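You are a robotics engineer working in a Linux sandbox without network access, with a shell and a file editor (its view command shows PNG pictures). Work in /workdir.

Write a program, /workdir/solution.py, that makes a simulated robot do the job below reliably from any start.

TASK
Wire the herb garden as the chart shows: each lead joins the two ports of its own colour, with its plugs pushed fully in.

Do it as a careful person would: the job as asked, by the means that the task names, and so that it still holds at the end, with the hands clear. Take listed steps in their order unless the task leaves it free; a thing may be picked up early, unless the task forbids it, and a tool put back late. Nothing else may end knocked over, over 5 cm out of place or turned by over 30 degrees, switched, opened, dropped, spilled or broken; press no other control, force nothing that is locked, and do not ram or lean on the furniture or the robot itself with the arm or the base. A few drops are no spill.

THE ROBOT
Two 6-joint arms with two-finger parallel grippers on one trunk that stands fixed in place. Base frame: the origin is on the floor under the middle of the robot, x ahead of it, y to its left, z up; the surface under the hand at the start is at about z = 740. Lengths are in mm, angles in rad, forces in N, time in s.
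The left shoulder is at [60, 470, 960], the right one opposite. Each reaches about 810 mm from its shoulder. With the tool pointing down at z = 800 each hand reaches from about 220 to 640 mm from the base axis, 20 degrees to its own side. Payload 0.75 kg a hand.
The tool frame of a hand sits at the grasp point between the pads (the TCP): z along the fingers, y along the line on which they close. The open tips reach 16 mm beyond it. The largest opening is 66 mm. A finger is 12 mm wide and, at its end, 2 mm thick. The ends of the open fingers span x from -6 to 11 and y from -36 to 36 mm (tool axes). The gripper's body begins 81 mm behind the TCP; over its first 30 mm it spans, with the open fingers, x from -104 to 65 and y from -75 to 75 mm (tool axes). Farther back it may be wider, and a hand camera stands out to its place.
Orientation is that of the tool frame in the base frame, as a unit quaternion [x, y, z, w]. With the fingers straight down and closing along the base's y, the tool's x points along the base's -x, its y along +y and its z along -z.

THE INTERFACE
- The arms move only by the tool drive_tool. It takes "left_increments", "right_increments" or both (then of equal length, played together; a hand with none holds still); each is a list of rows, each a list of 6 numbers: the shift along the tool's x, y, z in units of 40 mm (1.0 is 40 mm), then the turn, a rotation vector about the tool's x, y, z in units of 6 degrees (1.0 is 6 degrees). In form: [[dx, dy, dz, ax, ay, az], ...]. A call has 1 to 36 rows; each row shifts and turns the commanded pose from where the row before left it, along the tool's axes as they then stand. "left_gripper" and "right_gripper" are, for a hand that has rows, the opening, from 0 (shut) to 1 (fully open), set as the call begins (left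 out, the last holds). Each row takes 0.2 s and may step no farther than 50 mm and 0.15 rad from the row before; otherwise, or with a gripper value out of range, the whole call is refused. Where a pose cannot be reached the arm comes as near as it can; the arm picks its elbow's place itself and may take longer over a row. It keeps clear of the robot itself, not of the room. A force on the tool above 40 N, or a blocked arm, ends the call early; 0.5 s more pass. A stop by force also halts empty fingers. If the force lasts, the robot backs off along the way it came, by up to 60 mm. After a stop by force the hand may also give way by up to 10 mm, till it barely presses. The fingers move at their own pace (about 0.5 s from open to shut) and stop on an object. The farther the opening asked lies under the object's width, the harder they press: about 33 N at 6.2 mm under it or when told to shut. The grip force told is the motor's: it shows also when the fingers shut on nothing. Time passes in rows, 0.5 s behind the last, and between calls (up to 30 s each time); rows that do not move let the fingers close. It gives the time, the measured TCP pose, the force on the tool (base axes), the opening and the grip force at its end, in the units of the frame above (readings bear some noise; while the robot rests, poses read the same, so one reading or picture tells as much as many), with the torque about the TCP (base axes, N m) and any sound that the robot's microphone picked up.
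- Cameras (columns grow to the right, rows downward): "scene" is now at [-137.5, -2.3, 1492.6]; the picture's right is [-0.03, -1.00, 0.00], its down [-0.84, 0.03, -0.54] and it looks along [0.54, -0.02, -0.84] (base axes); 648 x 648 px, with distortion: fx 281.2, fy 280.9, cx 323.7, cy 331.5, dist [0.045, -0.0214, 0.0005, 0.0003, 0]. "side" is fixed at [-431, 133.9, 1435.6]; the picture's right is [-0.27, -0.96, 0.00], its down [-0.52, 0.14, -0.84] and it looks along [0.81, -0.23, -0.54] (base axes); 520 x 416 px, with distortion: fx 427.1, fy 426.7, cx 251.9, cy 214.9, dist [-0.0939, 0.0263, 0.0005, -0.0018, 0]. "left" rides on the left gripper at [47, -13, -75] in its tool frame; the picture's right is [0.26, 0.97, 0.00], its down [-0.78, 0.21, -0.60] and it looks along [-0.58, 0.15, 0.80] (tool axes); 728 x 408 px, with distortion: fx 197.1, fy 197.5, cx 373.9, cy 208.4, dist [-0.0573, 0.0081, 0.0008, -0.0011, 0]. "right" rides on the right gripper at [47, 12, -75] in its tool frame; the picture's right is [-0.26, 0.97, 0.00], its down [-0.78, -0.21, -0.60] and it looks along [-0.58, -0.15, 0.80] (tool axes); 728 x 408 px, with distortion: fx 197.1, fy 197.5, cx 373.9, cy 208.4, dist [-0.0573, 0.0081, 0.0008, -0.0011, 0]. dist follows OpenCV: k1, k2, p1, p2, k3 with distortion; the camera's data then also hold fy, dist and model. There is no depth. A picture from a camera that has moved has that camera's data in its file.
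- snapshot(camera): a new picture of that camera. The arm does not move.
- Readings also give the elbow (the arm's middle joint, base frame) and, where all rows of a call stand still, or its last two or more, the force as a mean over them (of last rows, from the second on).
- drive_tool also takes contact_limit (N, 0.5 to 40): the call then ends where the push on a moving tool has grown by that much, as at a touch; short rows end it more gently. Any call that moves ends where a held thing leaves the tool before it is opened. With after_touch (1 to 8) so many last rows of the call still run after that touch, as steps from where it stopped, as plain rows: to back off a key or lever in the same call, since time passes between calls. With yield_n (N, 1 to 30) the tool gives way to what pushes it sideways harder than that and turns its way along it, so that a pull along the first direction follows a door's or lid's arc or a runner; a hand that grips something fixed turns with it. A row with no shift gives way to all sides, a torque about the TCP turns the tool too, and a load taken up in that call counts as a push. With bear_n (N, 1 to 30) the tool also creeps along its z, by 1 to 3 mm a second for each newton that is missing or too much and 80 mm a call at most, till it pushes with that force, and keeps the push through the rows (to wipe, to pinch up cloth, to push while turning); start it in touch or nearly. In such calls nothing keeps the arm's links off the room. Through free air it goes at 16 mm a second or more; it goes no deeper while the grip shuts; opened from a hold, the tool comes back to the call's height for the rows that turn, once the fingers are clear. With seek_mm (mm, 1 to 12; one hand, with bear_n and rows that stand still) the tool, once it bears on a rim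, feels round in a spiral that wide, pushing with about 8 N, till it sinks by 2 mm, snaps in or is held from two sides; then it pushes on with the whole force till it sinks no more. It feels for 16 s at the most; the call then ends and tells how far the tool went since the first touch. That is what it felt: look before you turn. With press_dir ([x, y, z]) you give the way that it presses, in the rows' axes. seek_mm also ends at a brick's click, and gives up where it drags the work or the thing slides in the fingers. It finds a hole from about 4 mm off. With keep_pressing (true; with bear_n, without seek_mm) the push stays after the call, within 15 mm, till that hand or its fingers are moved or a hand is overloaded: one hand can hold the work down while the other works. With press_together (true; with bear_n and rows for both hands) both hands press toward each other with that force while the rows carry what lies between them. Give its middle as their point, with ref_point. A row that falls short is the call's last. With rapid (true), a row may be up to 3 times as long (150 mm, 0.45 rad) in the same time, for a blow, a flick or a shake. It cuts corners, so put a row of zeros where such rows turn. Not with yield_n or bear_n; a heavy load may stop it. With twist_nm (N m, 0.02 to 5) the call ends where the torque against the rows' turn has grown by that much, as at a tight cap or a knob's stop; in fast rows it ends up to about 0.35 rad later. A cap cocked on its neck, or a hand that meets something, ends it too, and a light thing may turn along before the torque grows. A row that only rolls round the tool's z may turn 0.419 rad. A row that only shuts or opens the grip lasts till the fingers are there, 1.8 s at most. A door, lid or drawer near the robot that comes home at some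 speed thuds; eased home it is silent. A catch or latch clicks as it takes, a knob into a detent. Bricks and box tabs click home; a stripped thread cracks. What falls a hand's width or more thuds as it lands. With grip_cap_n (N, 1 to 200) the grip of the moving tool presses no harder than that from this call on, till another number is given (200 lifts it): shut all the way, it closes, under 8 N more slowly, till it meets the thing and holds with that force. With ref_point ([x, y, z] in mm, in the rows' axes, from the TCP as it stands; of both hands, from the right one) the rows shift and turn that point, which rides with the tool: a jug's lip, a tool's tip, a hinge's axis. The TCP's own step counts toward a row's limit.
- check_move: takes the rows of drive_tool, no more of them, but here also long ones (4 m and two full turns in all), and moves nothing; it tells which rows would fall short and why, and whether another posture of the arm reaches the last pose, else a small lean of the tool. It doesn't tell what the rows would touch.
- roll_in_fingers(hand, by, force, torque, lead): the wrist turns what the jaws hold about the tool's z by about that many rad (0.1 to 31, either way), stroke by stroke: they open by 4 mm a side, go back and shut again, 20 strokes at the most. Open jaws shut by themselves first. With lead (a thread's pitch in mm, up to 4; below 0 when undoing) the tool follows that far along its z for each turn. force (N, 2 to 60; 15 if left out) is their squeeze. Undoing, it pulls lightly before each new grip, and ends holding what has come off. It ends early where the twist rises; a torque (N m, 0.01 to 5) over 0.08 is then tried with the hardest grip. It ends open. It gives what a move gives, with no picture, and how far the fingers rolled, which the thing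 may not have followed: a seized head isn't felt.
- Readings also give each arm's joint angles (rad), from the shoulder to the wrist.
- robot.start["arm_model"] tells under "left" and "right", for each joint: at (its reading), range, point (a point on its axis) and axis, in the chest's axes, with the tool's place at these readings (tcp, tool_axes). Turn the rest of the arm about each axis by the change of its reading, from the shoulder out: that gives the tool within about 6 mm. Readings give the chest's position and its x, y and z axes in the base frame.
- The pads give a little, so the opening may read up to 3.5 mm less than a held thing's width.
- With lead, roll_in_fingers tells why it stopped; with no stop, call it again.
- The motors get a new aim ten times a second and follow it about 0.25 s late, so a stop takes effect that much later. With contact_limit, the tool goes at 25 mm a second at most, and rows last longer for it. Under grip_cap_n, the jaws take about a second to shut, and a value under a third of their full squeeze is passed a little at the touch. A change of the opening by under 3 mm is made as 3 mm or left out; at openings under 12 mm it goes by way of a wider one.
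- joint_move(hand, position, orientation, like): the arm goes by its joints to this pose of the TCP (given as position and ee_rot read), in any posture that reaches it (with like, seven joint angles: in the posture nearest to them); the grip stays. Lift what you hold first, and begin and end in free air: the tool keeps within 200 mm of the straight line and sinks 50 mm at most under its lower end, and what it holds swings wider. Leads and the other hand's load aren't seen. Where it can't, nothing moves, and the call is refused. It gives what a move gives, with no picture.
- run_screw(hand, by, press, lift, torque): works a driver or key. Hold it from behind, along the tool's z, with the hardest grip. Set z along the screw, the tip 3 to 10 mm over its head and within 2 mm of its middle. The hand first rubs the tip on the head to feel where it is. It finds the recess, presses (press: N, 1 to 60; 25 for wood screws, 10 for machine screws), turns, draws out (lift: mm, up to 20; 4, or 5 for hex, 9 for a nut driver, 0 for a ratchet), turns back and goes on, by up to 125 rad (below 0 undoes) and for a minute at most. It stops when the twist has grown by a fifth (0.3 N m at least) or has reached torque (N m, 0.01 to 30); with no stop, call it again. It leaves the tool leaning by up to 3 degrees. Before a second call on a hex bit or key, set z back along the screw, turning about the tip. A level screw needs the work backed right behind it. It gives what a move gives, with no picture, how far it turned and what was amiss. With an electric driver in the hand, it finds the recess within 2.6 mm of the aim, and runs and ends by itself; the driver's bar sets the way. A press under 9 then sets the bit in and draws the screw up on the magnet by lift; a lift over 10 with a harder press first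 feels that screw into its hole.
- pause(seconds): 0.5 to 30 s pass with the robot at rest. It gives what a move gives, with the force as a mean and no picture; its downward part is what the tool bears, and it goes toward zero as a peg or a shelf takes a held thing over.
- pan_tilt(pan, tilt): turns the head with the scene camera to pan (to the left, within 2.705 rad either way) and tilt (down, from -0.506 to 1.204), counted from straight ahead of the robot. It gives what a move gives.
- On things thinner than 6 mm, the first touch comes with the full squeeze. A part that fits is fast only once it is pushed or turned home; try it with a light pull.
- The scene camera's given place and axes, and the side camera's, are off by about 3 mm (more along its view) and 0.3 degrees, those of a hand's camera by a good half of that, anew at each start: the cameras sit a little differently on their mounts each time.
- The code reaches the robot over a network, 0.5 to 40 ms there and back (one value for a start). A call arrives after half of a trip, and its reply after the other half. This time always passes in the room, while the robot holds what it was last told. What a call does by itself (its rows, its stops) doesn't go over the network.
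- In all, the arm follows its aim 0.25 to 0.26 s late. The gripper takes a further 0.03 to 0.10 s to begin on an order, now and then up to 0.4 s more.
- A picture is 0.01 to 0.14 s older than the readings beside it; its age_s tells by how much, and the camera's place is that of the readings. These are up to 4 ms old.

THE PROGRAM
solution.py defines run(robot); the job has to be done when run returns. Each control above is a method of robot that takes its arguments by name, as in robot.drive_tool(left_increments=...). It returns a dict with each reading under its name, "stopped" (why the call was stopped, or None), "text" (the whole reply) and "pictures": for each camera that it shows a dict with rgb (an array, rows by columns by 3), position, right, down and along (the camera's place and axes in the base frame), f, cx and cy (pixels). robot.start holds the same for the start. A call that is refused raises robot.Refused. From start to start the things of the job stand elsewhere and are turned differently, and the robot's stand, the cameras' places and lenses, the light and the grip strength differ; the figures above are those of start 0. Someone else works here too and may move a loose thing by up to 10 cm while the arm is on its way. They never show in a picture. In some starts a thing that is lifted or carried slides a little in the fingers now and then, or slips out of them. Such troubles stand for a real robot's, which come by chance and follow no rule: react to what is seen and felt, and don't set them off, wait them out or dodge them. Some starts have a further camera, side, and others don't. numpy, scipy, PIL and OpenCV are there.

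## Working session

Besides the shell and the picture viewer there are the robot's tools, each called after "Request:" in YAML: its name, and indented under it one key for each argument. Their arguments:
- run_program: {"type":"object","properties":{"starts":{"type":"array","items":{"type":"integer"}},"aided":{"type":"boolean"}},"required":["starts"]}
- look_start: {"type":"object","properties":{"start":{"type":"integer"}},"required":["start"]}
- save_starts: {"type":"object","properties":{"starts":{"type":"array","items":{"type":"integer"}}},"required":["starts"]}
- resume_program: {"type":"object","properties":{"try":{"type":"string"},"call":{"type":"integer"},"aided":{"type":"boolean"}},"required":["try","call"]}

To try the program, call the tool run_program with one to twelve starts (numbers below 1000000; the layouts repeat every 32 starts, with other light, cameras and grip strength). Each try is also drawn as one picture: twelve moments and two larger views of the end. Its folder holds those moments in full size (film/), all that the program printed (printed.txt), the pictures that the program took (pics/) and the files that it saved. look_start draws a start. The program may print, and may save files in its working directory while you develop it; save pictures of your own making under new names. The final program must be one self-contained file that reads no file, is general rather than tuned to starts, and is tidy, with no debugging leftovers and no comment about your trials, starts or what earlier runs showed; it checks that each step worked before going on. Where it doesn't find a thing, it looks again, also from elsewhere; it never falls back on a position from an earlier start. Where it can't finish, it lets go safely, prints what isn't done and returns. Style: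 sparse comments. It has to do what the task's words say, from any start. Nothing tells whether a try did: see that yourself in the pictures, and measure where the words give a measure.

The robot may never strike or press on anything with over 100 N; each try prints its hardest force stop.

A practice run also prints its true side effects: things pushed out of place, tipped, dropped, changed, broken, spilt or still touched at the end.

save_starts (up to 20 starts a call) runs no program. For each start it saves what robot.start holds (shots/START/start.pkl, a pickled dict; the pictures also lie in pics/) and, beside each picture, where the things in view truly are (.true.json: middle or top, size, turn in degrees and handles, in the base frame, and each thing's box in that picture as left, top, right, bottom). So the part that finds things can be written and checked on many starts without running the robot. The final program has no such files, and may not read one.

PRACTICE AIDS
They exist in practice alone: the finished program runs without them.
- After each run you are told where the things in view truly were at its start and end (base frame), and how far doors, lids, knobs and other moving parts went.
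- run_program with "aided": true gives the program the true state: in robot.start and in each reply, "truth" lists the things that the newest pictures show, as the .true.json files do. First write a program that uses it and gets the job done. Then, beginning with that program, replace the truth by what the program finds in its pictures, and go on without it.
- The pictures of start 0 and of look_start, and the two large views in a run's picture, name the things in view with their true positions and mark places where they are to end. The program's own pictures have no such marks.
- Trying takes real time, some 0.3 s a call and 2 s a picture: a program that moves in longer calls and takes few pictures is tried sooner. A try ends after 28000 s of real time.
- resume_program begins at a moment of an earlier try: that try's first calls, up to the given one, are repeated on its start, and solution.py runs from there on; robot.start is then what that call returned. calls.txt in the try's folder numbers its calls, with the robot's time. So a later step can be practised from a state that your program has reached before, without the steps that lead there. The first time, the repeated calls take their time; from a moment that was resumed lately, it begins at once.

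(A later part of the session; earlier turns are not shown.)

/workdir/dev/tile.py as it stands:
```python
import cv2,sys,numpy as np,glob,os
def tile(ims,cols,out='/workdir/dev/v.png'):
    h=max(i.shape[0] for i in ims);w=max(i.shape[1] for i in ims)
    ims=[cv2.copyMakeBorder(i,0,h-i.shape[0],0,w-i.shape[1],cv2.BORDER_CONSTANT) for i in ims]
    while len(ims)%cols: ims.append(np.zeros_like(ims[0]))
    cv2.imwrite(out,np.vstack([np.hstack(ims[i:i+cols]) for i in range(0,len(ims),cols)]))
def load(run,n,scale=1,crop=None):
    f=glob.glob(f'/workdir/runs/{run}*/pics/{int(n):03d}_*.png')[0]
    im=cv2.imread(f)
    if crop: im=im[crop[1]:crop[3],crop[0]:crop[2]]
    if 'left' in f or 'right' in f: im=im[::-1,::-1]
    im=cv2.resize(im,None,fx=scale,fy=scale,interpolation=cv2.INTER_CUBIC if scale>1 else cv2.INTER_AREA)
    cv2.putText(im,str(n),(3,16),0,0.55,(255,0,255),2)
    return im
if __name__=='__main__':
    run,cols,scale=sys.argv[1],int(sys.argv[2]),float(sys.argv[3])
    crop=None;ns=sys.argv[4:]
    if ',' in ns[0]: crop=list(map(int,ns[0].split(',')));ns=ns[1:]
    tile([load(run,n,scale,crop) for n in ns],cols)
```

Request:
run_program:
  starts: [0]

```text
start 0: the program ran to its end; ended at 46 s after 49 calls; force stops 0; side effects: none; picture: runs/004_start0/film.png
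truly, at the start (base frame, mm): red lead middle [387.0, -70.0, 743.0]; red plug middle [376.0, 230.0, 747.0], turned 1.0 degrees; red plug middle [385.0, -369.0, 747.0], turned 175.0 degrees; yellow lead middle [341.0, -231.0, 745.0]; yellow plug middle [426.0, -44.0, 747.0], turned 142.0 degrees; yellow plug middle [332.0, -440.0, 747.0], turned 7.0 degrees; green lead middle [332.0, -101.0, 745.0]; green plug middle [339.0, 96.0, 747.0], turned 10.0 degrees; green plug middle [311.0, -297.0, 747.0], turned -178.0 degrees; blue lead middle [329.0, -175.0, 743.0]; blue plug middle [286.0, 108.0, 747.0], turned 8.0 degrees; blue plug middle [377.0, -458.0, 747.0], turned -172.0 degrees; orange lead middle [250.0, -66.0, 743.0]; orange plug middle [253.0, 250.0, 747.0], turned 0.0 degrees; orange plug middle [245.0, -382.0, 747.0], turned 179.0 degrees
truly, at the end (base frame, mm): red lead middle [387.0, -70.0, 743.0]; red plug middle [376.0, 230.0, 747.0], turned 1.0 degrees; red plug middle [385.0, -369.0, 747.0], turned 175.0 degrees; yellow lead middle [341.0, -231.0, 745.0]; yellow plug middle [426.0, -44.0, 747.0], turned 142.0 degrees; yellow plug middle [332.0, -440.0, 747.0], turned 7.0 degrees; green lead middle [332.0, -101.0, 745.0]; green plug middle [339.0, 96.0, 747.0], turned 10.0 degrees; green plug middle [311.0, -297.0, 747.0], turned -178.0 degrees; blue lead middle [329.0, -175.0, 743.0]; blue plug middle [286.0, 108.0, 747.0], turned 8.0 degrees; blue plug middle [377.0, -458.0, 747.0], turned -172.0 degrees; orange lead middle [250.0, -66.0, 743.0]; orange plug middle [253.0, 250.0, 747.0], turned 0.0 degrees; orange plug middle [245.0, -382.0, 747.0], turned 179.0 degrees; wiring chart middle [690.0, 299.0, 865.0], turned -61.0 degrees
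.31] [-8.1, -8.2, 4.9] None [] 10.1 0.5
right [ 400. -110.  810.] err [ 1.9 -3.5 -1.8] [-0.64 -0.4  -0.22] [-5.6, -8.5, 0.2] None [] 11.2 0.7
right [ 400. -190.  800.] err [ 1.3 -2.9 -9.7] [-0.94  0.76 -0.18] [7.9, 8.5, -8.7] None [] 12.7 0.9
right [ 400. -290.  800.] err [ 1.1  0.3 -5.4] [-0.83  0.45 -0.46] [8.0, 8.2, -8.0] None [] 14.1 0.8
right [ 425. -340.  790.] err [1.9 2.3 2.9] [-0.19 -0.38 -0.17] [3.8, 4.5, -1.7] None [] 15.0 0.6
right [ 400. -385.  800.] err [ 0.   1.8 -3. ] [-0.3   0.34 -0.2 ] [9.8, 5.6, -6.7] None [] 16.0 0.6
right [ 425. -432.  790.] err [-0.9  2.6  5.1] [ 0.31 -0.49 -0.27] [-9.1, 0.0, 5.7] None [] 17.0 0.7
right [ 400. -480.  800.] err [ 4.4 10.5 -4.1] [-0.16  0.68 -0.28] [9.4, 2.6, -11.7] None [] 18.1 0.7
right [ 425. -533.  790.] err [-21.8  61.3   5.9] [-0.3   0.82 -0.2 ] [1.9, -0.5, -9.1] None [] 18.8 0.5
right [ 340. -430.  850.] err [-16.3  60.1   6.4] [-0.78  0.01 -0.53] [9.4, 4.9, -5.5] None [] 20.5 1.0
right [ 320. -280.  850.] err [-15.7  55.2   8.6] [-0.34 -0.71 -0.73] [-2.2, -10.2, 2.3] None [] 22.2 1.1
right [ 385. -369.  850.] err [-18.5  58.7  10.1] [-0.46 -0.92 -0.11] [-10.3, -5.0, 0.9] None [] 24.0 1.1
right [ 385. -369.  780.] err [-19.7  56.9  11.2] [-0.61 -0.24 -0.41] [-9.2, -4.1, 3.6] None [] 25.1 0.7
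right [ 385. -369.  880.] err [-17.1  58.3  -0.6] [-1.15  0.69 -0.57] [10.7, 5.3, -5.3] None [] 26.4 0.9
right [ 300. -120.  820.] err [-13.8  55.4   5.8] [-0.8  -0.34 -0.69] [-6.7, -13.8, -0.1] None [] 28.8 1.4
left [300. 100. 880.] err [-0.3  2.5  4.9] [-0.34 -0.11  0.11] [-7.7, 13.4, -2.1] None [] 31.7 2.0
left [300.  30. 860.] err [-1.   0.7  5.3] [-0.23 -0.59  0.27] [-8.8, 9.1, 5.1] None [] 35.2 2.1
left [300. 140. 880.] err [-0.3 -2.7 -2.6] [-0.09  0.5  -0.21] [9.4, -8.1, -7.3] None [] 36.7 1.0
right [ 300. -400.  950.] err [-16.5  63.5   4. ] [-1.03 -0.11 -0.46] [9.9, 7.4, -1.3] None [] 39.4 1.6
left [330. 100. 860.] err [-23.   31.7  13.9] [ -9.06 -12.55 -51.18] [-2.8, 6.3, -4.4] None [] 40.7 0.8
left [400. -10. 800.] err [-92.9 139.3  75.9] [ -9.32 -12.77 -51.09] [-4.7, 7.7, -2.0] None [] 41.5 0.8
left [400.  68. 800.] err [-35.2 106.4  74. ] [ -9.44 -13.19 -51.16] [-9.8, 6.3, 3.4] None [] 42.6 0.8
left [400. 135. 800.] err [18.  79.5 71.3] [ -9.43 -13.3  -51.14] [-11.6, 4.0, 3.0] None [] 43.8 0.8
left [425. 204. 790.] err [63.5 31.7 75.2] [ -9.78 -13.07 -51.25] [-13.2, 3.7, 3.3] None [] 44.9 0.8
left [330. 135. 850.] err [ 45.4 142.5  44.1] [ -9.92 -12.   -51.32] [10.1, -4.4, -5.1] None [] 46.5 1.1
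```

```bash
cd /workdir; ls runs/004_start0/pics/*.png | xargs -n1 basename | tr '\n' ' '; python3 dev/tile.py 004 3 0.85 $(ls runs/004_start0/pics/*.png | xargs -n1 basename | grep -v -e ^000 -e scene | cut -c1-3 | sed -n '1,8p;13,14p;16,17p')
```

```text
000_left.png 000_right.png 000_scene.png 000_side.png 004_scene.png 007_right.png 010_right.png 012_right.png 014_right.png 016_right.png 018_right.png 021_right.png 023_right.png 025_right.png 027_right.png 029_right.png 032_right.png 035_right.png 042_left.png 048_left.png 050_left.png 052_left.png 054_left.png 057_left.png 
```

View /workdir/dev/v.png

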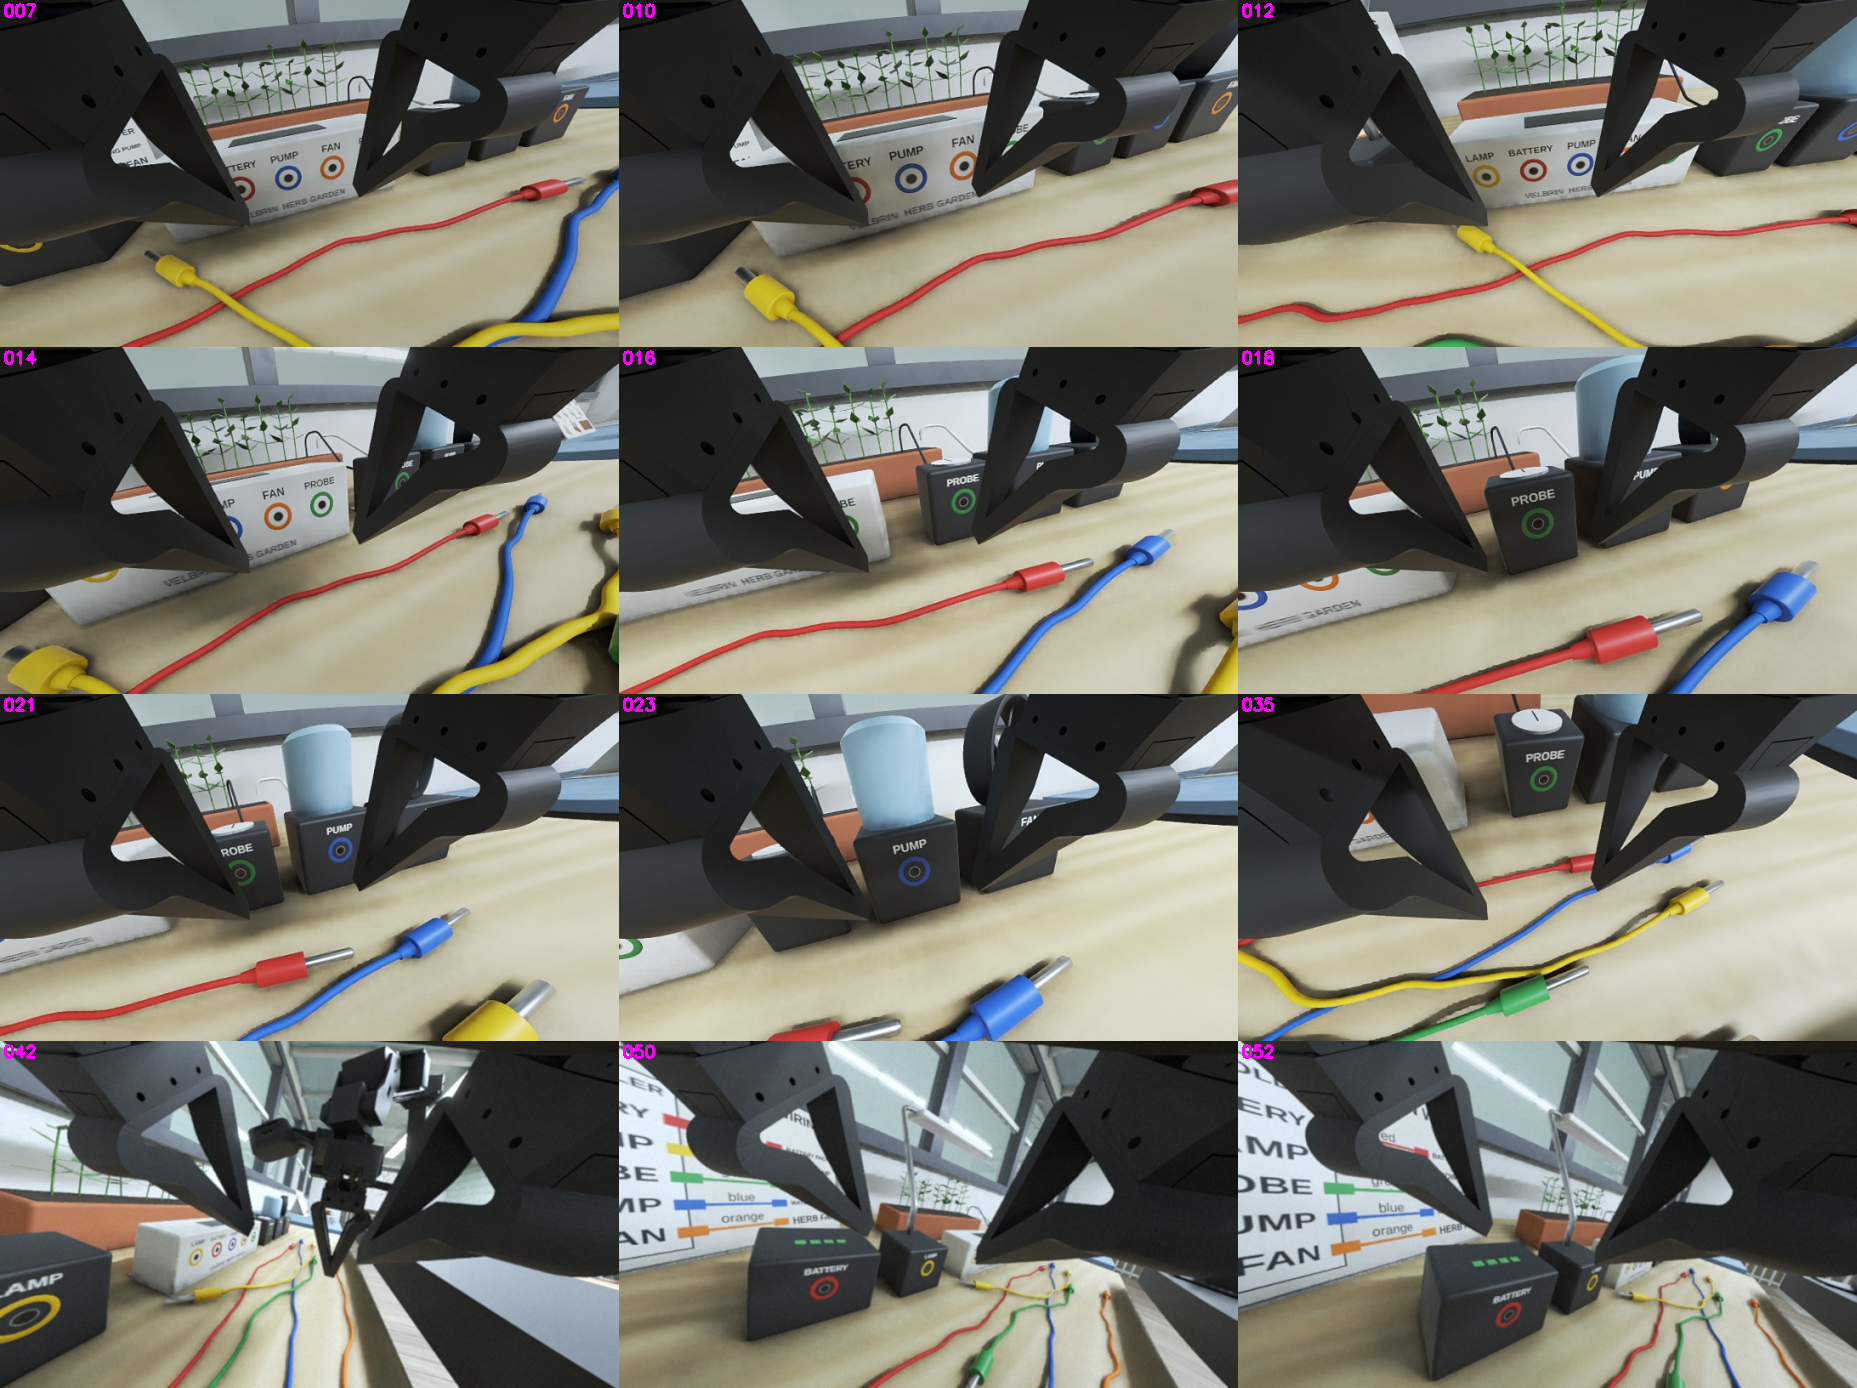

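```bash
cd /workdir; python3 -c "
import sys;sys.path.insert(0,'dev')
from tile import *
def c(n,x,y,w,h,s): # coordinates in upright picture
    return load('004',n,s,(728-x-w,408-y-h,728-x,408-y))
tile([c(10,300,160,130,90,5),c(18,290,160,130,90,5),c(18,400,285,162,112,4),c(42,260,0,325,290,1.55),c(23,290,160,130,90,5),load('004',4,2,(200,150,525,375))],3)
"
```

```text
(no output)
```

View /workdir/dev/v.png

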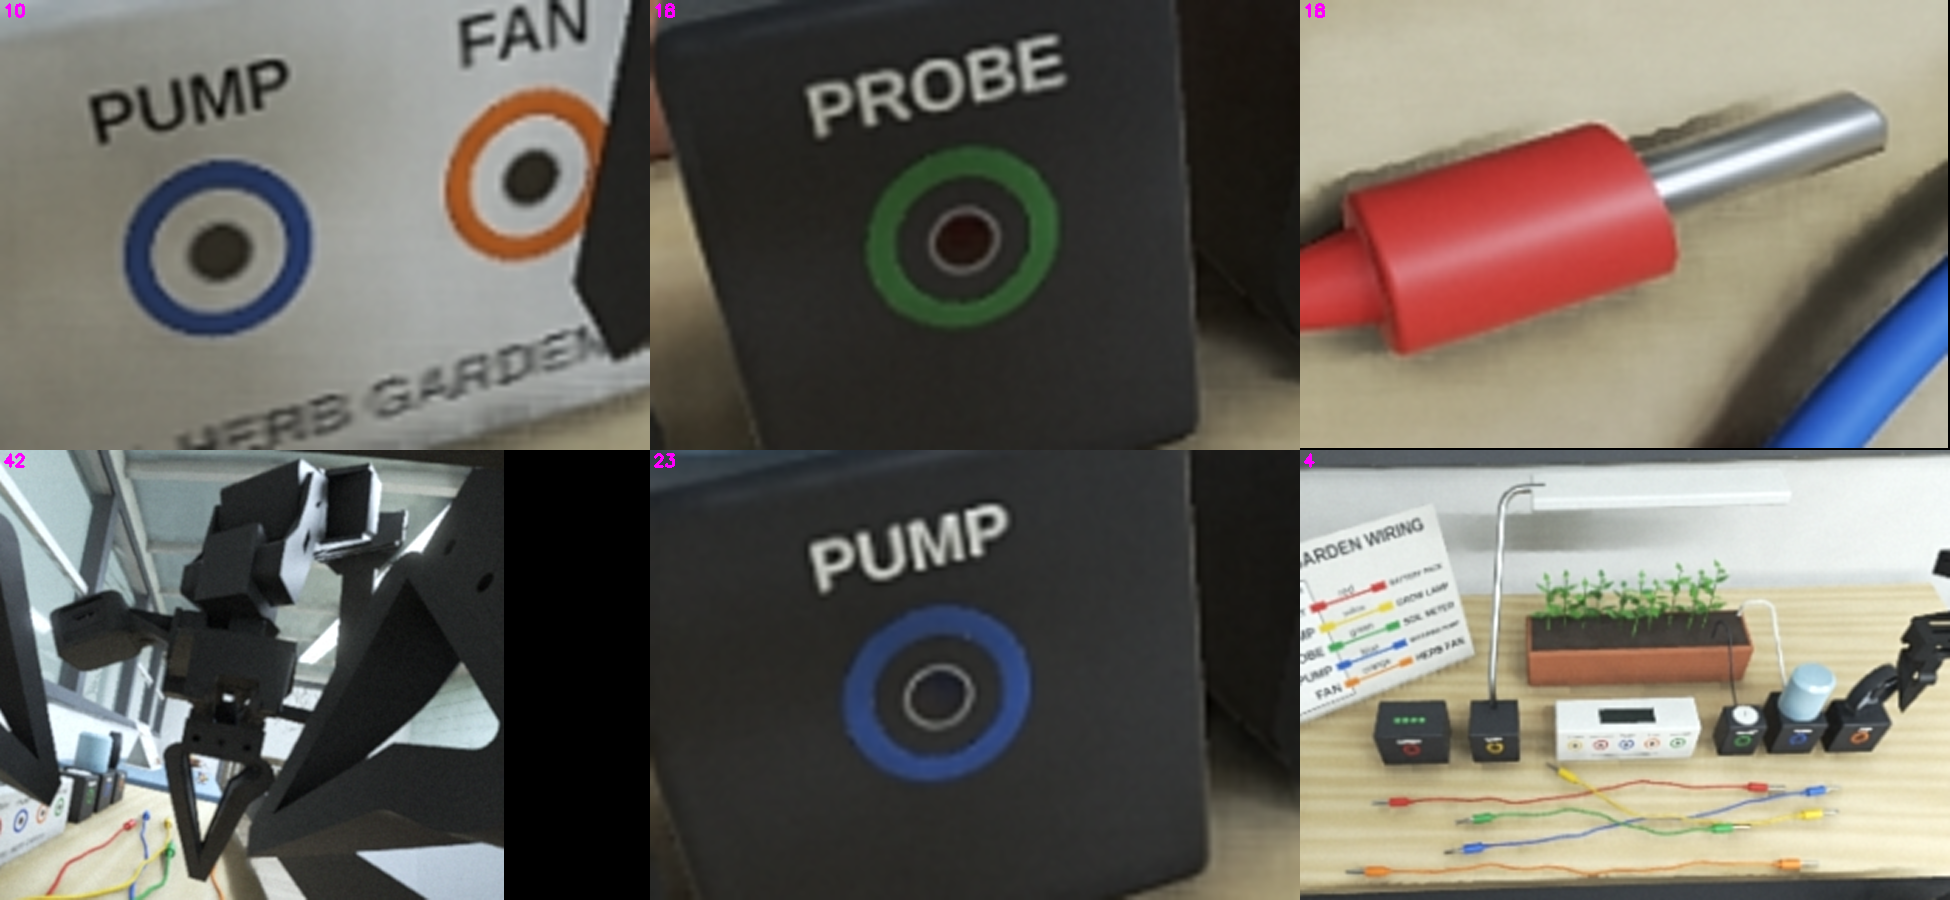

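```bash
cd /workdir; cat > dev/kin.py <<'E'
import numpy as np
from scipy.spatial.transform import Rotation as Rot
DOWN=np.array([[-1.,0,0],[0,1,0],[0,0,-1]])
LIVE=[0,1,3,4,5,6]
def rv2m(v):
    a=np.linalg.norm(v)
    if a<1e-12: return np.eye(3)
    x,y,z=v/a;K=np.array([[0,-z,y],[z,0,-x],[-y,x,0]]);return np.eye(3)+np.sin(a)*K+(1-np.cos(a))*K@K
def m2rv(R): return Rot.from_matrix(R).as_rotvec()
def orient(yaw,tilt,roll=0):
    return Rot.from_euler('ZXY',[yaw,roll,-tilt],degrees=True).as_matrix()@DOWN
def pose(r,h): return np.array(r[h+'_position'],float),Rot.from_quat(r[h+'_ee_rot']).as_matrix()
class Kin:
    def __init__(s,start,h):
        m=start['arm_model'][h];c=np.array(start['chest position'])
        s.q0=np.array(m['at'])[LIVE];s.lim=np.array(m['range'])[LIVE]
        s.pt=np.array(m['point'])[LIVE]+c;s.ax=np.array(m['axis'])[LIVE];s.ax/=np.linalg.norm(s.ax,axis=1)[:,None]
        s.p0=np.array(m['tcp'])+c;s.R0=Rot.from_matrix(np.array(m['tool_axes']).T).as_matrix()
    def fk(s,q,jac=False):
        R=np.eye(3);t=np.zeros(3);A=[];P=[]
        for i in range(6):
            A.append(R@s.ax[i]);P.append(R@s.pt[i]+t)
            Q=rv2m(s.ax[i]*(q[i]-s.q0[i]));t=t+R@(s.pt[i]-Q@s.pt[i]);R=R@Q
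        p=R@s.p0+t
        if jac: return p,R@s.R0,np.vstack([np.cross(A,p-np.array(P)).T,np.array(A).T])
        return p,R@s.R0
    def ik(s,p,R,q):
        q=np.array(q,float);W=np.array([1,1,1,200,200,200.])
        for i in range(60):
            a,B,J=s.fk(q,True);e=np.r_[p-a,m2rv(R@B.T)]*W
            if np.linalg.norm(e)<1e-3: break
            J=J*W[:,None];d=np.linalg.solve(J.T@J+1*np.eye(6),J.T@e);q+=d*min(1,0.3/np.abs(d).max())
        return q,np.linalg.norm(e)
E
cat > dev/rec.py <<'E'
class Rec:
    def __init__(s,robot):
        s.r=robot;s.start=robot.start;s.Refused=robot.Refused;s.f=open('log.pkl','wb');s.n=0;s.dump('start',{},robot.start)
    def dump(s,name,k,r):
        import pickle
        pickle.dump((name,k,r),s.f);s.f.flush()
    def __getattr__(s,name):
        def f(**k):
            r=getattr(s.r,name)(**k);s.n+=1;s.dump(name,k,r);return r
        return f
E
cat dev/kin.py dev/rec.py > solution.py; cat >> solution.py <<'E'
def rows(p0,R0,p1,R1,step=30,ang=0.12):
    rv=m2rv(R0.T@R1)
    n=int(max(1,np.ceil(np.linalg.norm(p1-p0)/step),np.ceil(np.linalg.norm(rv)/ang)))
    out=[];R=R0
    for i in range(n):
        out.append(list(R.T@(p1-p0)/n/40)+list(np.degrees(rv/n)/6));R=R@rv2m(rv/n)
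    return out
def run(robot):
    robot=Rec(robot);r=robot.start
    K={h:Kin(r,h) for h in('left','right')}
    cmd={h:pose(r,h) for h in K};qc={h:K[h].q0 for h in K}
    def go(h,p,R,still=1,**k):
        nonlocal r
        p=np.array(p,float)
        r=robot.drive_tool(**{h+'_increments':rows(*cmd[h],p,R)+[[0]*6]*still},**k);cmd[h]=(p,R)
        qc[h]=K[h].ik(p,R,np.array(r[h+'_joint angles'])[LIVE])[0]
        robot.dump('cmd',{'h':h},(p,R,qc[h]))
        extra=[l for l in r['text'].split('\n') if not l.startswith(('left_','right_','chest','head','time','left joints','right joints'))]
        if extra: print(extra)
    go('left',(330,420,1000),DOWN);go('right',(330,-380,1000),DOWN)
    robot.snapshot(camera='scene')
    rng=np.random.default_rng(0)
    for h,y0 in(('right',-150),('left',-100)):
        go(h,(340,y0,900),orient(0,25))
        for i in range(14):
            p=np.array([370,y0,825])+rng.uniform(-1,1,3)*[30,60,20]
            go(h,p,orient(rng.uniform(-25,25),rng.uniform(5,40),rng.uniform(-12,12)));robot.snapshot(camera=h)
        if h=='right':
            go(h,(400,-150,810),orient(0,30));q0=qc[h].copy()
            for j,a in enumerate([.01,.012,.016,.03,.03,.03]):
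                for k in(2,1,0,-1,-2,-1,0):
                    q=q0.copy();q[j]+=a*k
                    go(h,*K[h].fk(q),still=2);robot.snapshot(camera=h)
            go(h,(330,-380,1000),DOWN)
    go('left',(330,420,1000),DOWN)
    p,R=np.array([400,-533,850.]),orient(0,30)
    r=robot.joint_move(hand='right',position=list(p),orientation=list(Rot.from_matrix(R).as_quat()));print(r['text']);cmd['right']=(p,R)
    go('right',p,R)
    print(r['text'])
    go('right',(400,-400,850),R);print(r['right_joint angles'])
    print(robot.check_move(right_increments=rows(*cmd['right'],np.array([400,-533,800.]),R))['text'])
    go('right',(400,-533,800),R);print(r['text'])
E
```

```text
(no output)
```

Request:
run_program:
  starts: [0]

```text
start 0: the program ran to its end; ended at 120 s after 153 calls; force stops 0; side effects: none; picture: runs/005_start0/film.png
truly, at the start (base frame, mm): red lead middle [387.0, -70.0, 743.0]; red plug middle [376.0, 230.0, 747.0], turned 1.0 degrees; red plug middle [385.0, -369.0, 747.0], turned 175.0 degrees; yellow lead middle [341.0, -231.0, 745.0]; yellow plug middle [426.0, -44.0, 747.0], turned 142.0 degrees; yellow plug middle [332.0, -440.0, 747.0], turned 7.0 degrees; green lead middle [332.0, -101.0, 745.0]; green plug middle [339.0, 96.0, 747.0], turned 10.0 degrees; green plug middle [311.0, -297.0, 747.0], turned -178.0 degrees; blue lead middle [329.0, -175.0, 743.0]; blue plug middle [286.0, 108.0, 747.0], turned 8.0 degrees; blue plug middle [377.0, -458.0, 747.0], turned -172.0 degrees; orange lead middle [250.0, -66.0, 743.0]; orange plug middle [253.0, 250.0, 747.0], turned 0.0 degrees; orange plug middle [245.0, -382.0, 747.0], turned 179.0 degrees
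truly, at the end (base frame, mm): red lead middle [387.0, -70.0, 743.0]; red plug middle [376.0, 230.0, 747.0], turned 1.0 degrees; red plug middle [385.0, -369.0, 747.0], turned 175.0 degrees; yellow lead middle [341.0, -231.0, 745.0]; yellow plug middle [426.0, -44.0, 747.0], turned 142.0 degrees; yellow plug middle [332.0, -440.0, 747.0], turned 7.0 degrees; green lead middle [332.0, -101.0, 745.0]; green plug middle [339.0, 96.0, 747.0], turned 10.0 degrees; green plug middle [311.0, -297.0, 747.0], turned -178.0 degrees; blue lead middle [329.0, -175.0, 743.0]; blue plug middle [286.0, 108.0, 747.0], turned 8.0 degrees; blue plug middle [377.0, -458.0, 747.0], turned -172.0 degrees; orange lead middle [250.0, -66.0, 743.0]; orange plug middle [253.0, 250.0, 747.0], turned 0.0 degrees; orange plug middle [245.0, -382.0, 747.0], turned 179.0 degrees; wiring chart middle [690.0, 299.0, 865.0], turned -61.0 degrees

right_opening: 65.9
right_gripper_force: 0.1
right_joint angles: [-0.253, 0.012, 0.0, 2.457, 0.672, 0.215, -0.89]
right_elbow: [121.0, -485.9, 1259.0]
chest position: [0.1, 0.1, 960.2]
chest axes: [[1.0, 0.0, 0.0], [0.0, 1.0, 0.0], [0.0, 0.0, 1.0]]
head pan, tilt: [-0.033, 1.002]
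time: 116.4
left_position: [313.1, 429.1, 1026.8]
left_ee_rot: [0.081, 0.989, -0.019, 0.12]
left_force: [1.5, -1.3, -7.0]
left_mean force: [2.81, -1.74, -7.43]
left_wrist_torque: [0.02, -0.31, 0.04]
left_opening: 65.9
left_gripper_force: 0.0
left_joint angles: [0.143, -0.494, 0.0, 2.171, 0.024, 1.223, -0.026]
left_elbow: [-28.9, 483.2, 1252.0]
right_position: [399.7, -531.2, 849.9]
right_ee_rot: [-0.002, 0.966, 0.004, 0.258]
right_force: [1.1, -1.6, 5.5]
right_mean force: [1.35, -0.68, 4.86]
right_wrist_torque: [0.21, 0.25, 0.22]
right_opening: 65.9
right_gripper_force: 0.0
right_joint angles: [-0.257, 0.012, 0.0, 2.464, 0.702, 0.209, -0.918]
right_elbow: [121.0, -485.9, 1259.0]
right joints allow a turn about the tool's z of: [4.014, -2.094]
chest position: [0.1, 0.1, 960.2]
chest axes: [[1.0, 0.0, 0.0], [0.0, 1.0, 0.0], [0.0, 0.0, 1.0]]
head pan, tilt: [-0.033, 1.002]
[0.276, 0.016, 0.0, 2.47, -0.709, 0.206, 0.942]
right hand would fall short: row 3, 4, 5 (row 3: the arm can't take that pose from this posture; short by 7.0 mm and 0.0 rad; another posture of the arm reaches the last pose)
["right hand out of reach, approached as far as the arm can: row 3 (row 3: the arm can't take that pose from this posture; short by 9.0 mm and 0.0 rad)"]
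time: 119.5
left_position: [313.4, 429.0, 1027.8]
left_ee_rot: [0.081, 0.989, -0.019, 0.121]
left_force: [3.1, -1.1, -4.8]
left_wrist_torque: [0.04, -0.24, 0.02]
left_opening: 65.9
left_gripper_force: 0.1
left_joint angles: [0.141, -0.496, 0.0, 2.169, 0.024, 1.223, -0.026]
left_elbow: [-28.9, 483.2, 1252.0]
right_position: [399.9, -471.1, 823.2]
right_ee_rot: [-0.001, 0.965, -0.003, 0.261]
right_force: [-0.2, 4.2, 3.4]
right_wrist_torque: [-0.24, 0.35, -0.1]
right_opening: 65.9
right_gripper_force: 0.2
right_joint angles: [0.0, 0.089, 0.0, 2.517, -0.658, 0.009, 0.654]
right_elbow: [146.1, -470.1, 1253.9]
right hand out of reach, approached as far as the arm can: row 3 (row 3: the arm can't take that pose from this posture; short by 9.0 mm and 0.0 rad)
right joints allow a turn about the tool's z of: [4.538, -4.538]
chest position: [0.1, 0.1, 960.2]
chest axes: [[1.0, 0.0, 0.0], [0.0, 1.0, 0.0], [0.0, 0.0, 1.0]]
head pan, tilt: [-0.033, 1.002]
```

```bash
cd /workdir; head -c 1500 runs/005_start0/printed.txt; cat > dev/logs.py <<'E'
import pickle,glob,numpy as np
np.set_printoptions(precision=3,suppress=True,linewidth=200)
def load(run):
    f=open(glob.glob(f'/workdir/runs/{run}*/log.pkl')[0],'rb');L=[]
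    while True:
        try: L.append(pickle.load(f))
        except EOFError: return L
E
cat > dev/a1.py <<'E'
from logs import *;from kin import *
L=load('005');st=L[0][2];K={h:Kin(st,h) for h in('left','right')}
D={h:[] for h in K}
for i,(n,k,r) in enumerate(L):
    if n=='cmd':
        h=k['h'];m=L[i-1][2]
        if 'out of reach' in m['text']: print('short',i,h)
        q=np.array(m[h+'_joint angles'])[LIVE];p,R,J=K[h].fk(q,True);pm,Rm=pose(m,h)
        J[:3]/=1000;w=np.r_[m.get(h+'_mean force',m[h+'_force']),m[h+'_wrist_torque']]
        qm=K[h].ik(pm,Rm,q)[0]
        D[h].append((i,r[2]-qm,J.T@w,np.r_[p-pm,np.degrees(m2rv(R@Rm.T))],q))
for h in D:
    print(h)
    for d in D[h][:60 if h=='right' else 8]: print(d[0],(d[1]*1000).round(0),d[2].round(2),d[3].round(1) if d[0]<30 else '')
E
cd dev; python3 a1.py
```

```text
['left hand out of reach, approached as far as the arm can: row 18 (row 18: the arm is stretched; short by 12.0 mm and 0.017 rad)']
['left hand out of reach, approached as far as the arm can: row 1 (row 1: the arm is stretched; short by 12.0 mm and 0.087 rad)']
['left hand out of reach, approached as far as the arm can: row 4 (row 4: joint 2 at its end (1 is at the shoulder); short by 16.0 mm and 0.105 rad)']
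time: 115.5
left_position: [313.0, 429.1, 1026.4]
left_ee_rot: [0.081, 0.989, -0.019, 0.119]
left_force: [2.5, -1.8, -7.0]
left_wrist_torque: [0.01, -0.32, 0.03]
left_opening: 65.9
left_gripper_force: 0.1
left_joint angles: [0.143, -0.494, 0.0, 2.171, 0.024, 1.223, -0.026]
left_elbow: [-28.9, 483.2, 1252.0]
right_position: [400.7, -531.1, 850.8]
right_ee_rot: [-0.004, 0.967, 0.003, 0.256]
right_force: [0.2, -0.2, 5.0]
right_wrist_torque: [0.23, 0.25, 0.21]
right_opening: 65.9
right_gripper_force: 0.1
right_joint angles: [-0.253, 0.012, 0.0, 2.457, 0.672, 0.215, -0.89]
right_elbow: [121.0, -485.9, 1259.0]
chest position: [0.1, 0.1, 960.2]
chest axes: [[1.0, 0.0, 0.0], [0.0, 1.0, 0.0], [0.0, 0.0, 1.0]]
head pan, tilt: [-0.033, 1.002]
time: 116.4
left_position: [313.1, 429.1, 1026.8]
left_ee_rot: [0.081, 0.989, -0.019, 0.12]
left_force: [1.5, -1.3, -7.0]
left_mean force: [2.81, -1.74, -7.43]
left_wrist_torque: [0.02, -0.31, 0.04]
left_opening: 65.9
left_gripper_force: 0.0
left_joint angles: [0.143, -0.494, 0.0, 2.171, 0.024, 1.223, -0.026]
left_elbow: [-28.9, 483.2, 1252.0]short 181 left
short 183 left
short 219 left
short 233 right
left
2 [  5. -13.   3. -14.   0.   5.] [ 0.25 -0.18 -4.04  0.18 -2.28  0.02] [-0.1  0.3  0.2 -0.1  0.  -0. ]
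181 [ 10.  18. -10.  -3.  -6.   6.] [-1.85 -0.04  0.97 -0.45  1.95  0.05] 
183 [-119.  119.  -34.  239.  148.  257.] [-0.25 -1.63 -0.88 -0.37 -0.16 -0.03] 
186 [ -84.  345. -601.  307.  430.  -96.] [ 3.68 -0.1  -3.63 -0.44 -4.63  0.01] 
189 [ -79.  207. -323.  303.  291.   59.] [ 2.56  0.93 -4.43 -0.46 -3.57 -0.08] 
192 [-100.  390. -601.  259.  440.   42.] [-3.26  1.32  5.5   0.55  5.22  0.06] 
195 [ -37.  147. -200.  239.  228.  149.] [ 1.1   1.59 -3.59 -0.21 -1.95 -0.01] 
198 [ -60.  219. -260.  219.  269.  137.] [-1.71 -0.11  4.2   0.27  2.37 -0.  ] 
right
4 [  6. -13.   3.   1.   1.   6.] [-0.19 -0.15 -3.95 -0.26 -2.07 -0.03] [-0.1  0.4  0.3  0.1  0.   0.1]
7 [  2.   9. -12.  15.  -1. -10.] [-1.25  0.46  4.13  0.48  2.33  0.06] [-0.1 -0.3 -0.2  0.   0.1 -0.1]
9 [ -1.  11.   4.  12.  -7. -10.] [ 0.56 -2.46 -1.86 -0.32  0.19  0.07] [ 0.3  0.   0.5 -0.1  0.   0. ]
12 [  4.   6.  -8.  19. -10. -11.] [-1.27 -0.27  3.22  0.37  2.1  -0.09] [ 0.6  0.2  0.4 -0.   0.  -0. ]
15 [ -5. -29.   7.  17.  -4.  -3.] [ 1.4   1.62 -2.82 -0.53 -2.52 -0.12] [-0.5 -0.4 -0.2 -0.1  0.1 -0. ]
18 [ 3.  9. -6. 17. -8. -9.] [-1.14  0.11  3.32  0.32  2.   -0.08] [ 0.3  0.2  0.6  0.   0.  -0.1]
21 [ -7. -27.   8.  51. -13. -46.] [ 0.83  2.1  -2.27 -0.08 -1.21 -0.02] [ 0.1  0.8  0.9  0.2 -0.1  0. ]
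24 [  1.  12.  -9.  19.  -4. -18.] [-1.26 -0.24  3.67  0.34  1.9   0.03] [ 0.2 -0.2 -0.2 -0.   0.   0. ]
27 [  2.  11. -10.  14.   1.   1.] [-1.67  0.38  4.44  0.23  2.66 -0.12] [ 0.2  0.3  0.   0.  -0.  -0. ]
30 [ -6. -29.  11.  22.  -9. -23.] [ 0.71  0.68 -3.86 -0.04 -2.2  -0.08] 
33 [  7.   8. -11.  10.   7.  -1.] [-1.94  0.23  3.97  0.85  2.4   0.05] 
36 [ -3. -28.   5.  13.  -1. -12.] [ 0.45  1.15 -2.62 -0.31 -1.91 -0.06] 
39 [ -5. -27.   8.  26.  -8. -16.] [ 1.09  0.92 -3.66 -0.19 -2.01 -0.16] 
42 [  3.   8.  -9.  18.  -2. -12.] [-1.58 -0.02  3.16  0.43  1.81  0.08] 
45 [ -1. -31.   7.  19. -10. -14.] [ 1.52  1.28 -3.24 -0.28 -1.94 -0.06] 
48 [ -2. -28.   4.   9.   1.  -8.] [ 0.62  2.39 -1.54 -0.08 -1.7  -0.07] 
51 [ 6. 10. -7. 12.  3. -6.] [-1.21  0.06  3.24  0.33  1.51 -0.04] 
53 [ 3.  8. -5. 12. -5. -6.] [-1.26  0.12  3.    0.26  1.45 -0.07] 
56 [-3.  8. -4. 11. -3. -4.] [-0.41 -0.11  2.79  0.33  1.15 -0.09] 
59 [-0.  7. -2. 10. -4. -3.] [-0.24 -0.22  2.39  0.27  1.09 -0.1 ] 
62 [-4.  7. -3. 11. -4. -2.] [-0.22 -0.15  2.34  0.28  0.98 -0.1 ] 
65 [-2.  7. -3. 11. -4. -4.] [-0.51 -0.15  2.84  0.3   1.24 -0.11] 
68 [ 4.  6. -2. 11. -4. -3.] [-1.06 -0.35  2.12  0.15  1.32 -0.02] 
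71 [ 4.  6. -1. 10. -6. -4.] [-1.06 -0.2   2.5   0.18  1.39 -0.09] 
74 [ 1.  9.  1. 15. -8. -8.] [-0.5  -1.13  0.69 -0.07  1.06 -0.03] 
77 [ 1. -3. -0. 13. -6. -9.] [-0.01  0.16  0.76  0.01  0.36 -0.08] 
80 [  2. -15.   2.   4.  -5.   4.] [ 0.34  0.99  0.08  0.07 -0.06  0.01] 
83 [  2. -26.   1.   4.  -5.  -0.] [-0.23  3.16  2.09  0.36 -0.06 -0.04] 
86 [  1. -31.   2.   6.  -8.  -5.] [ 0.18  2.98  0.36  0.22 -0.84  0.05] 
89 [  1. -18.   2.  13.  -8.  -6.] [ 0.24  1.35 -0.37  0.18 -0.41  0.13] 
92 [  1.  -6.   2.  20.  -6. -15.] [-0.12  0.07 -0.05  0.09 -0.17  0.07] 
95 [  1.  -6.   6.  17.  -6. -10.] [ 0.54 -0.72 -2.21 -0.31 -0.69  0.01] 
98 [ 0. -6. -6. 13. -7. -7.] [-0.41  1.41  2.75  0.36  0.99 -0.06] 
101 [ 1. -6. -2. 10. -7. -5.] [-0.46  1.31  3.13  0.39  1.01 -0.09] 
104 [ 2. -6. -8. 10. -5. -6.] [-0.67  1.12  2.67  0.51  1.18  0.1 ] 
107 [ 1. -6. -7. 10. -7. -2.] [-0.25  1.51  2.95  0.45  1.2  -0.03] 
110 [ 1. -6.  6. 10. -4. -5.] [ 0.41 -0.53 -1.42 -0.28 -0.91 -0.08] 
113 [  1.  -6.   6.  19.  -5. -13.] [ 0.09 -0.77 -2.32 -0.3  -1.01  0.08] 
116 [ 1. -6.  5. 13. -7. -4.] [ 0.2   0.1  -0.48 -0.08 -0.33 -0.03] 
119 [ 1. -6.  5.  5. -6. -4.] [ 0.11 -0.61 -0.93 -0.01 -0.5   0.1 ] 
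122 [ 1. -6.  5. 13. -6. -6.] [ 0.01 -0.52 -1.04 -0.02 -0.43  0.11] 
125 [ 1. -5.  4. 16. -6. -9.] [ 0.42 -0.72 -2.03 -0.28 -0.59  0.03] 
128 [ 2. -5.  4.  6. -5. -3.] [ 0.1  -0.34 -0.79  0.05 -0.29  0.14] 
131 [  1.  -6.   2.  23.  -4. -10.] [ 0.1  -0.15 -0.62 -0.26 -0.23 -0.11] 
134 [ 1. -6.  5. 10. -9. -7.] [-0.22  0.33  0.12  0.01  0.16  0.02] 
137 [  1.  -6.   3.  19.  -1. -16.] [ 0.27 -0.49 -2.1  -0.25 -1.24  0.07] 
140 [  1.  -6.   4.  11. -12.  -5.] [ 0.    0.07  0.11 -0.05  0.38 -0.02] 
143 [  1.  -5.   2.   7. -13.  -3.] [-0.07  0.5   1.03  0.03  0.68 -0.1 ] 
146 [  1.  -6.   2.  20.  -9. -12.] [ 0.25 -0.66 -1.05 -0.1  -0.19  0.06] 
149 [  2.  -5.   2.  12. -10.  -4.] [ 0.35  0.16 -0.   -0.02  0.17 -0.03] 
152 [  2.  -5.  -0.  14.   3. -12.] [ 0.53 -0.22 -1.22 -0.18 -0.92 -0.05] 
155 [ 1. -5. -0. 14. -1. -9.] [ 0.17 -0.15 -0.69 -0.15 -0.59 -0.05] 
158 [ 1. -6.  1.  9. -5. -4.] [ 0.05  0.07 -0.12  0.05 -0.25  0.03] 
161 [  0.  -5.   0.  20.  -6. -21.] [-0.35 -0.07 -0.02  0.06 -0.08  0.09] 
164 [  1.  -5.   1.   9.  -6. -10.] [ 0.15  0.31  0.02 -0.01 -0.22 -0.03] 
167 [  1.  -5.   1.  20.  -5. -18.] [-0.17 -0.03 -0.07  0.11  0.11  0.11] 
170 [  0.  -4.  -1.  15.  -4. -10.] [ 0.22  0.22 -0.08 -0.07 -0.2  -0.07] 
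173 [ -0.  -5.   0.  14.  -7. -12.] [-0.53  0.12  0.46 -0.05  0.31 -0.03] 
176 [-0. -5.  1.  9. -8. -2.] [0.1  0.09 0.33 0.13 0.15 0.05] 
179 [ -7.  -6. -18.   2.  11.  -5.] [ 0.36  2.09  1.48  0.18 -0.83  0.03] 
```

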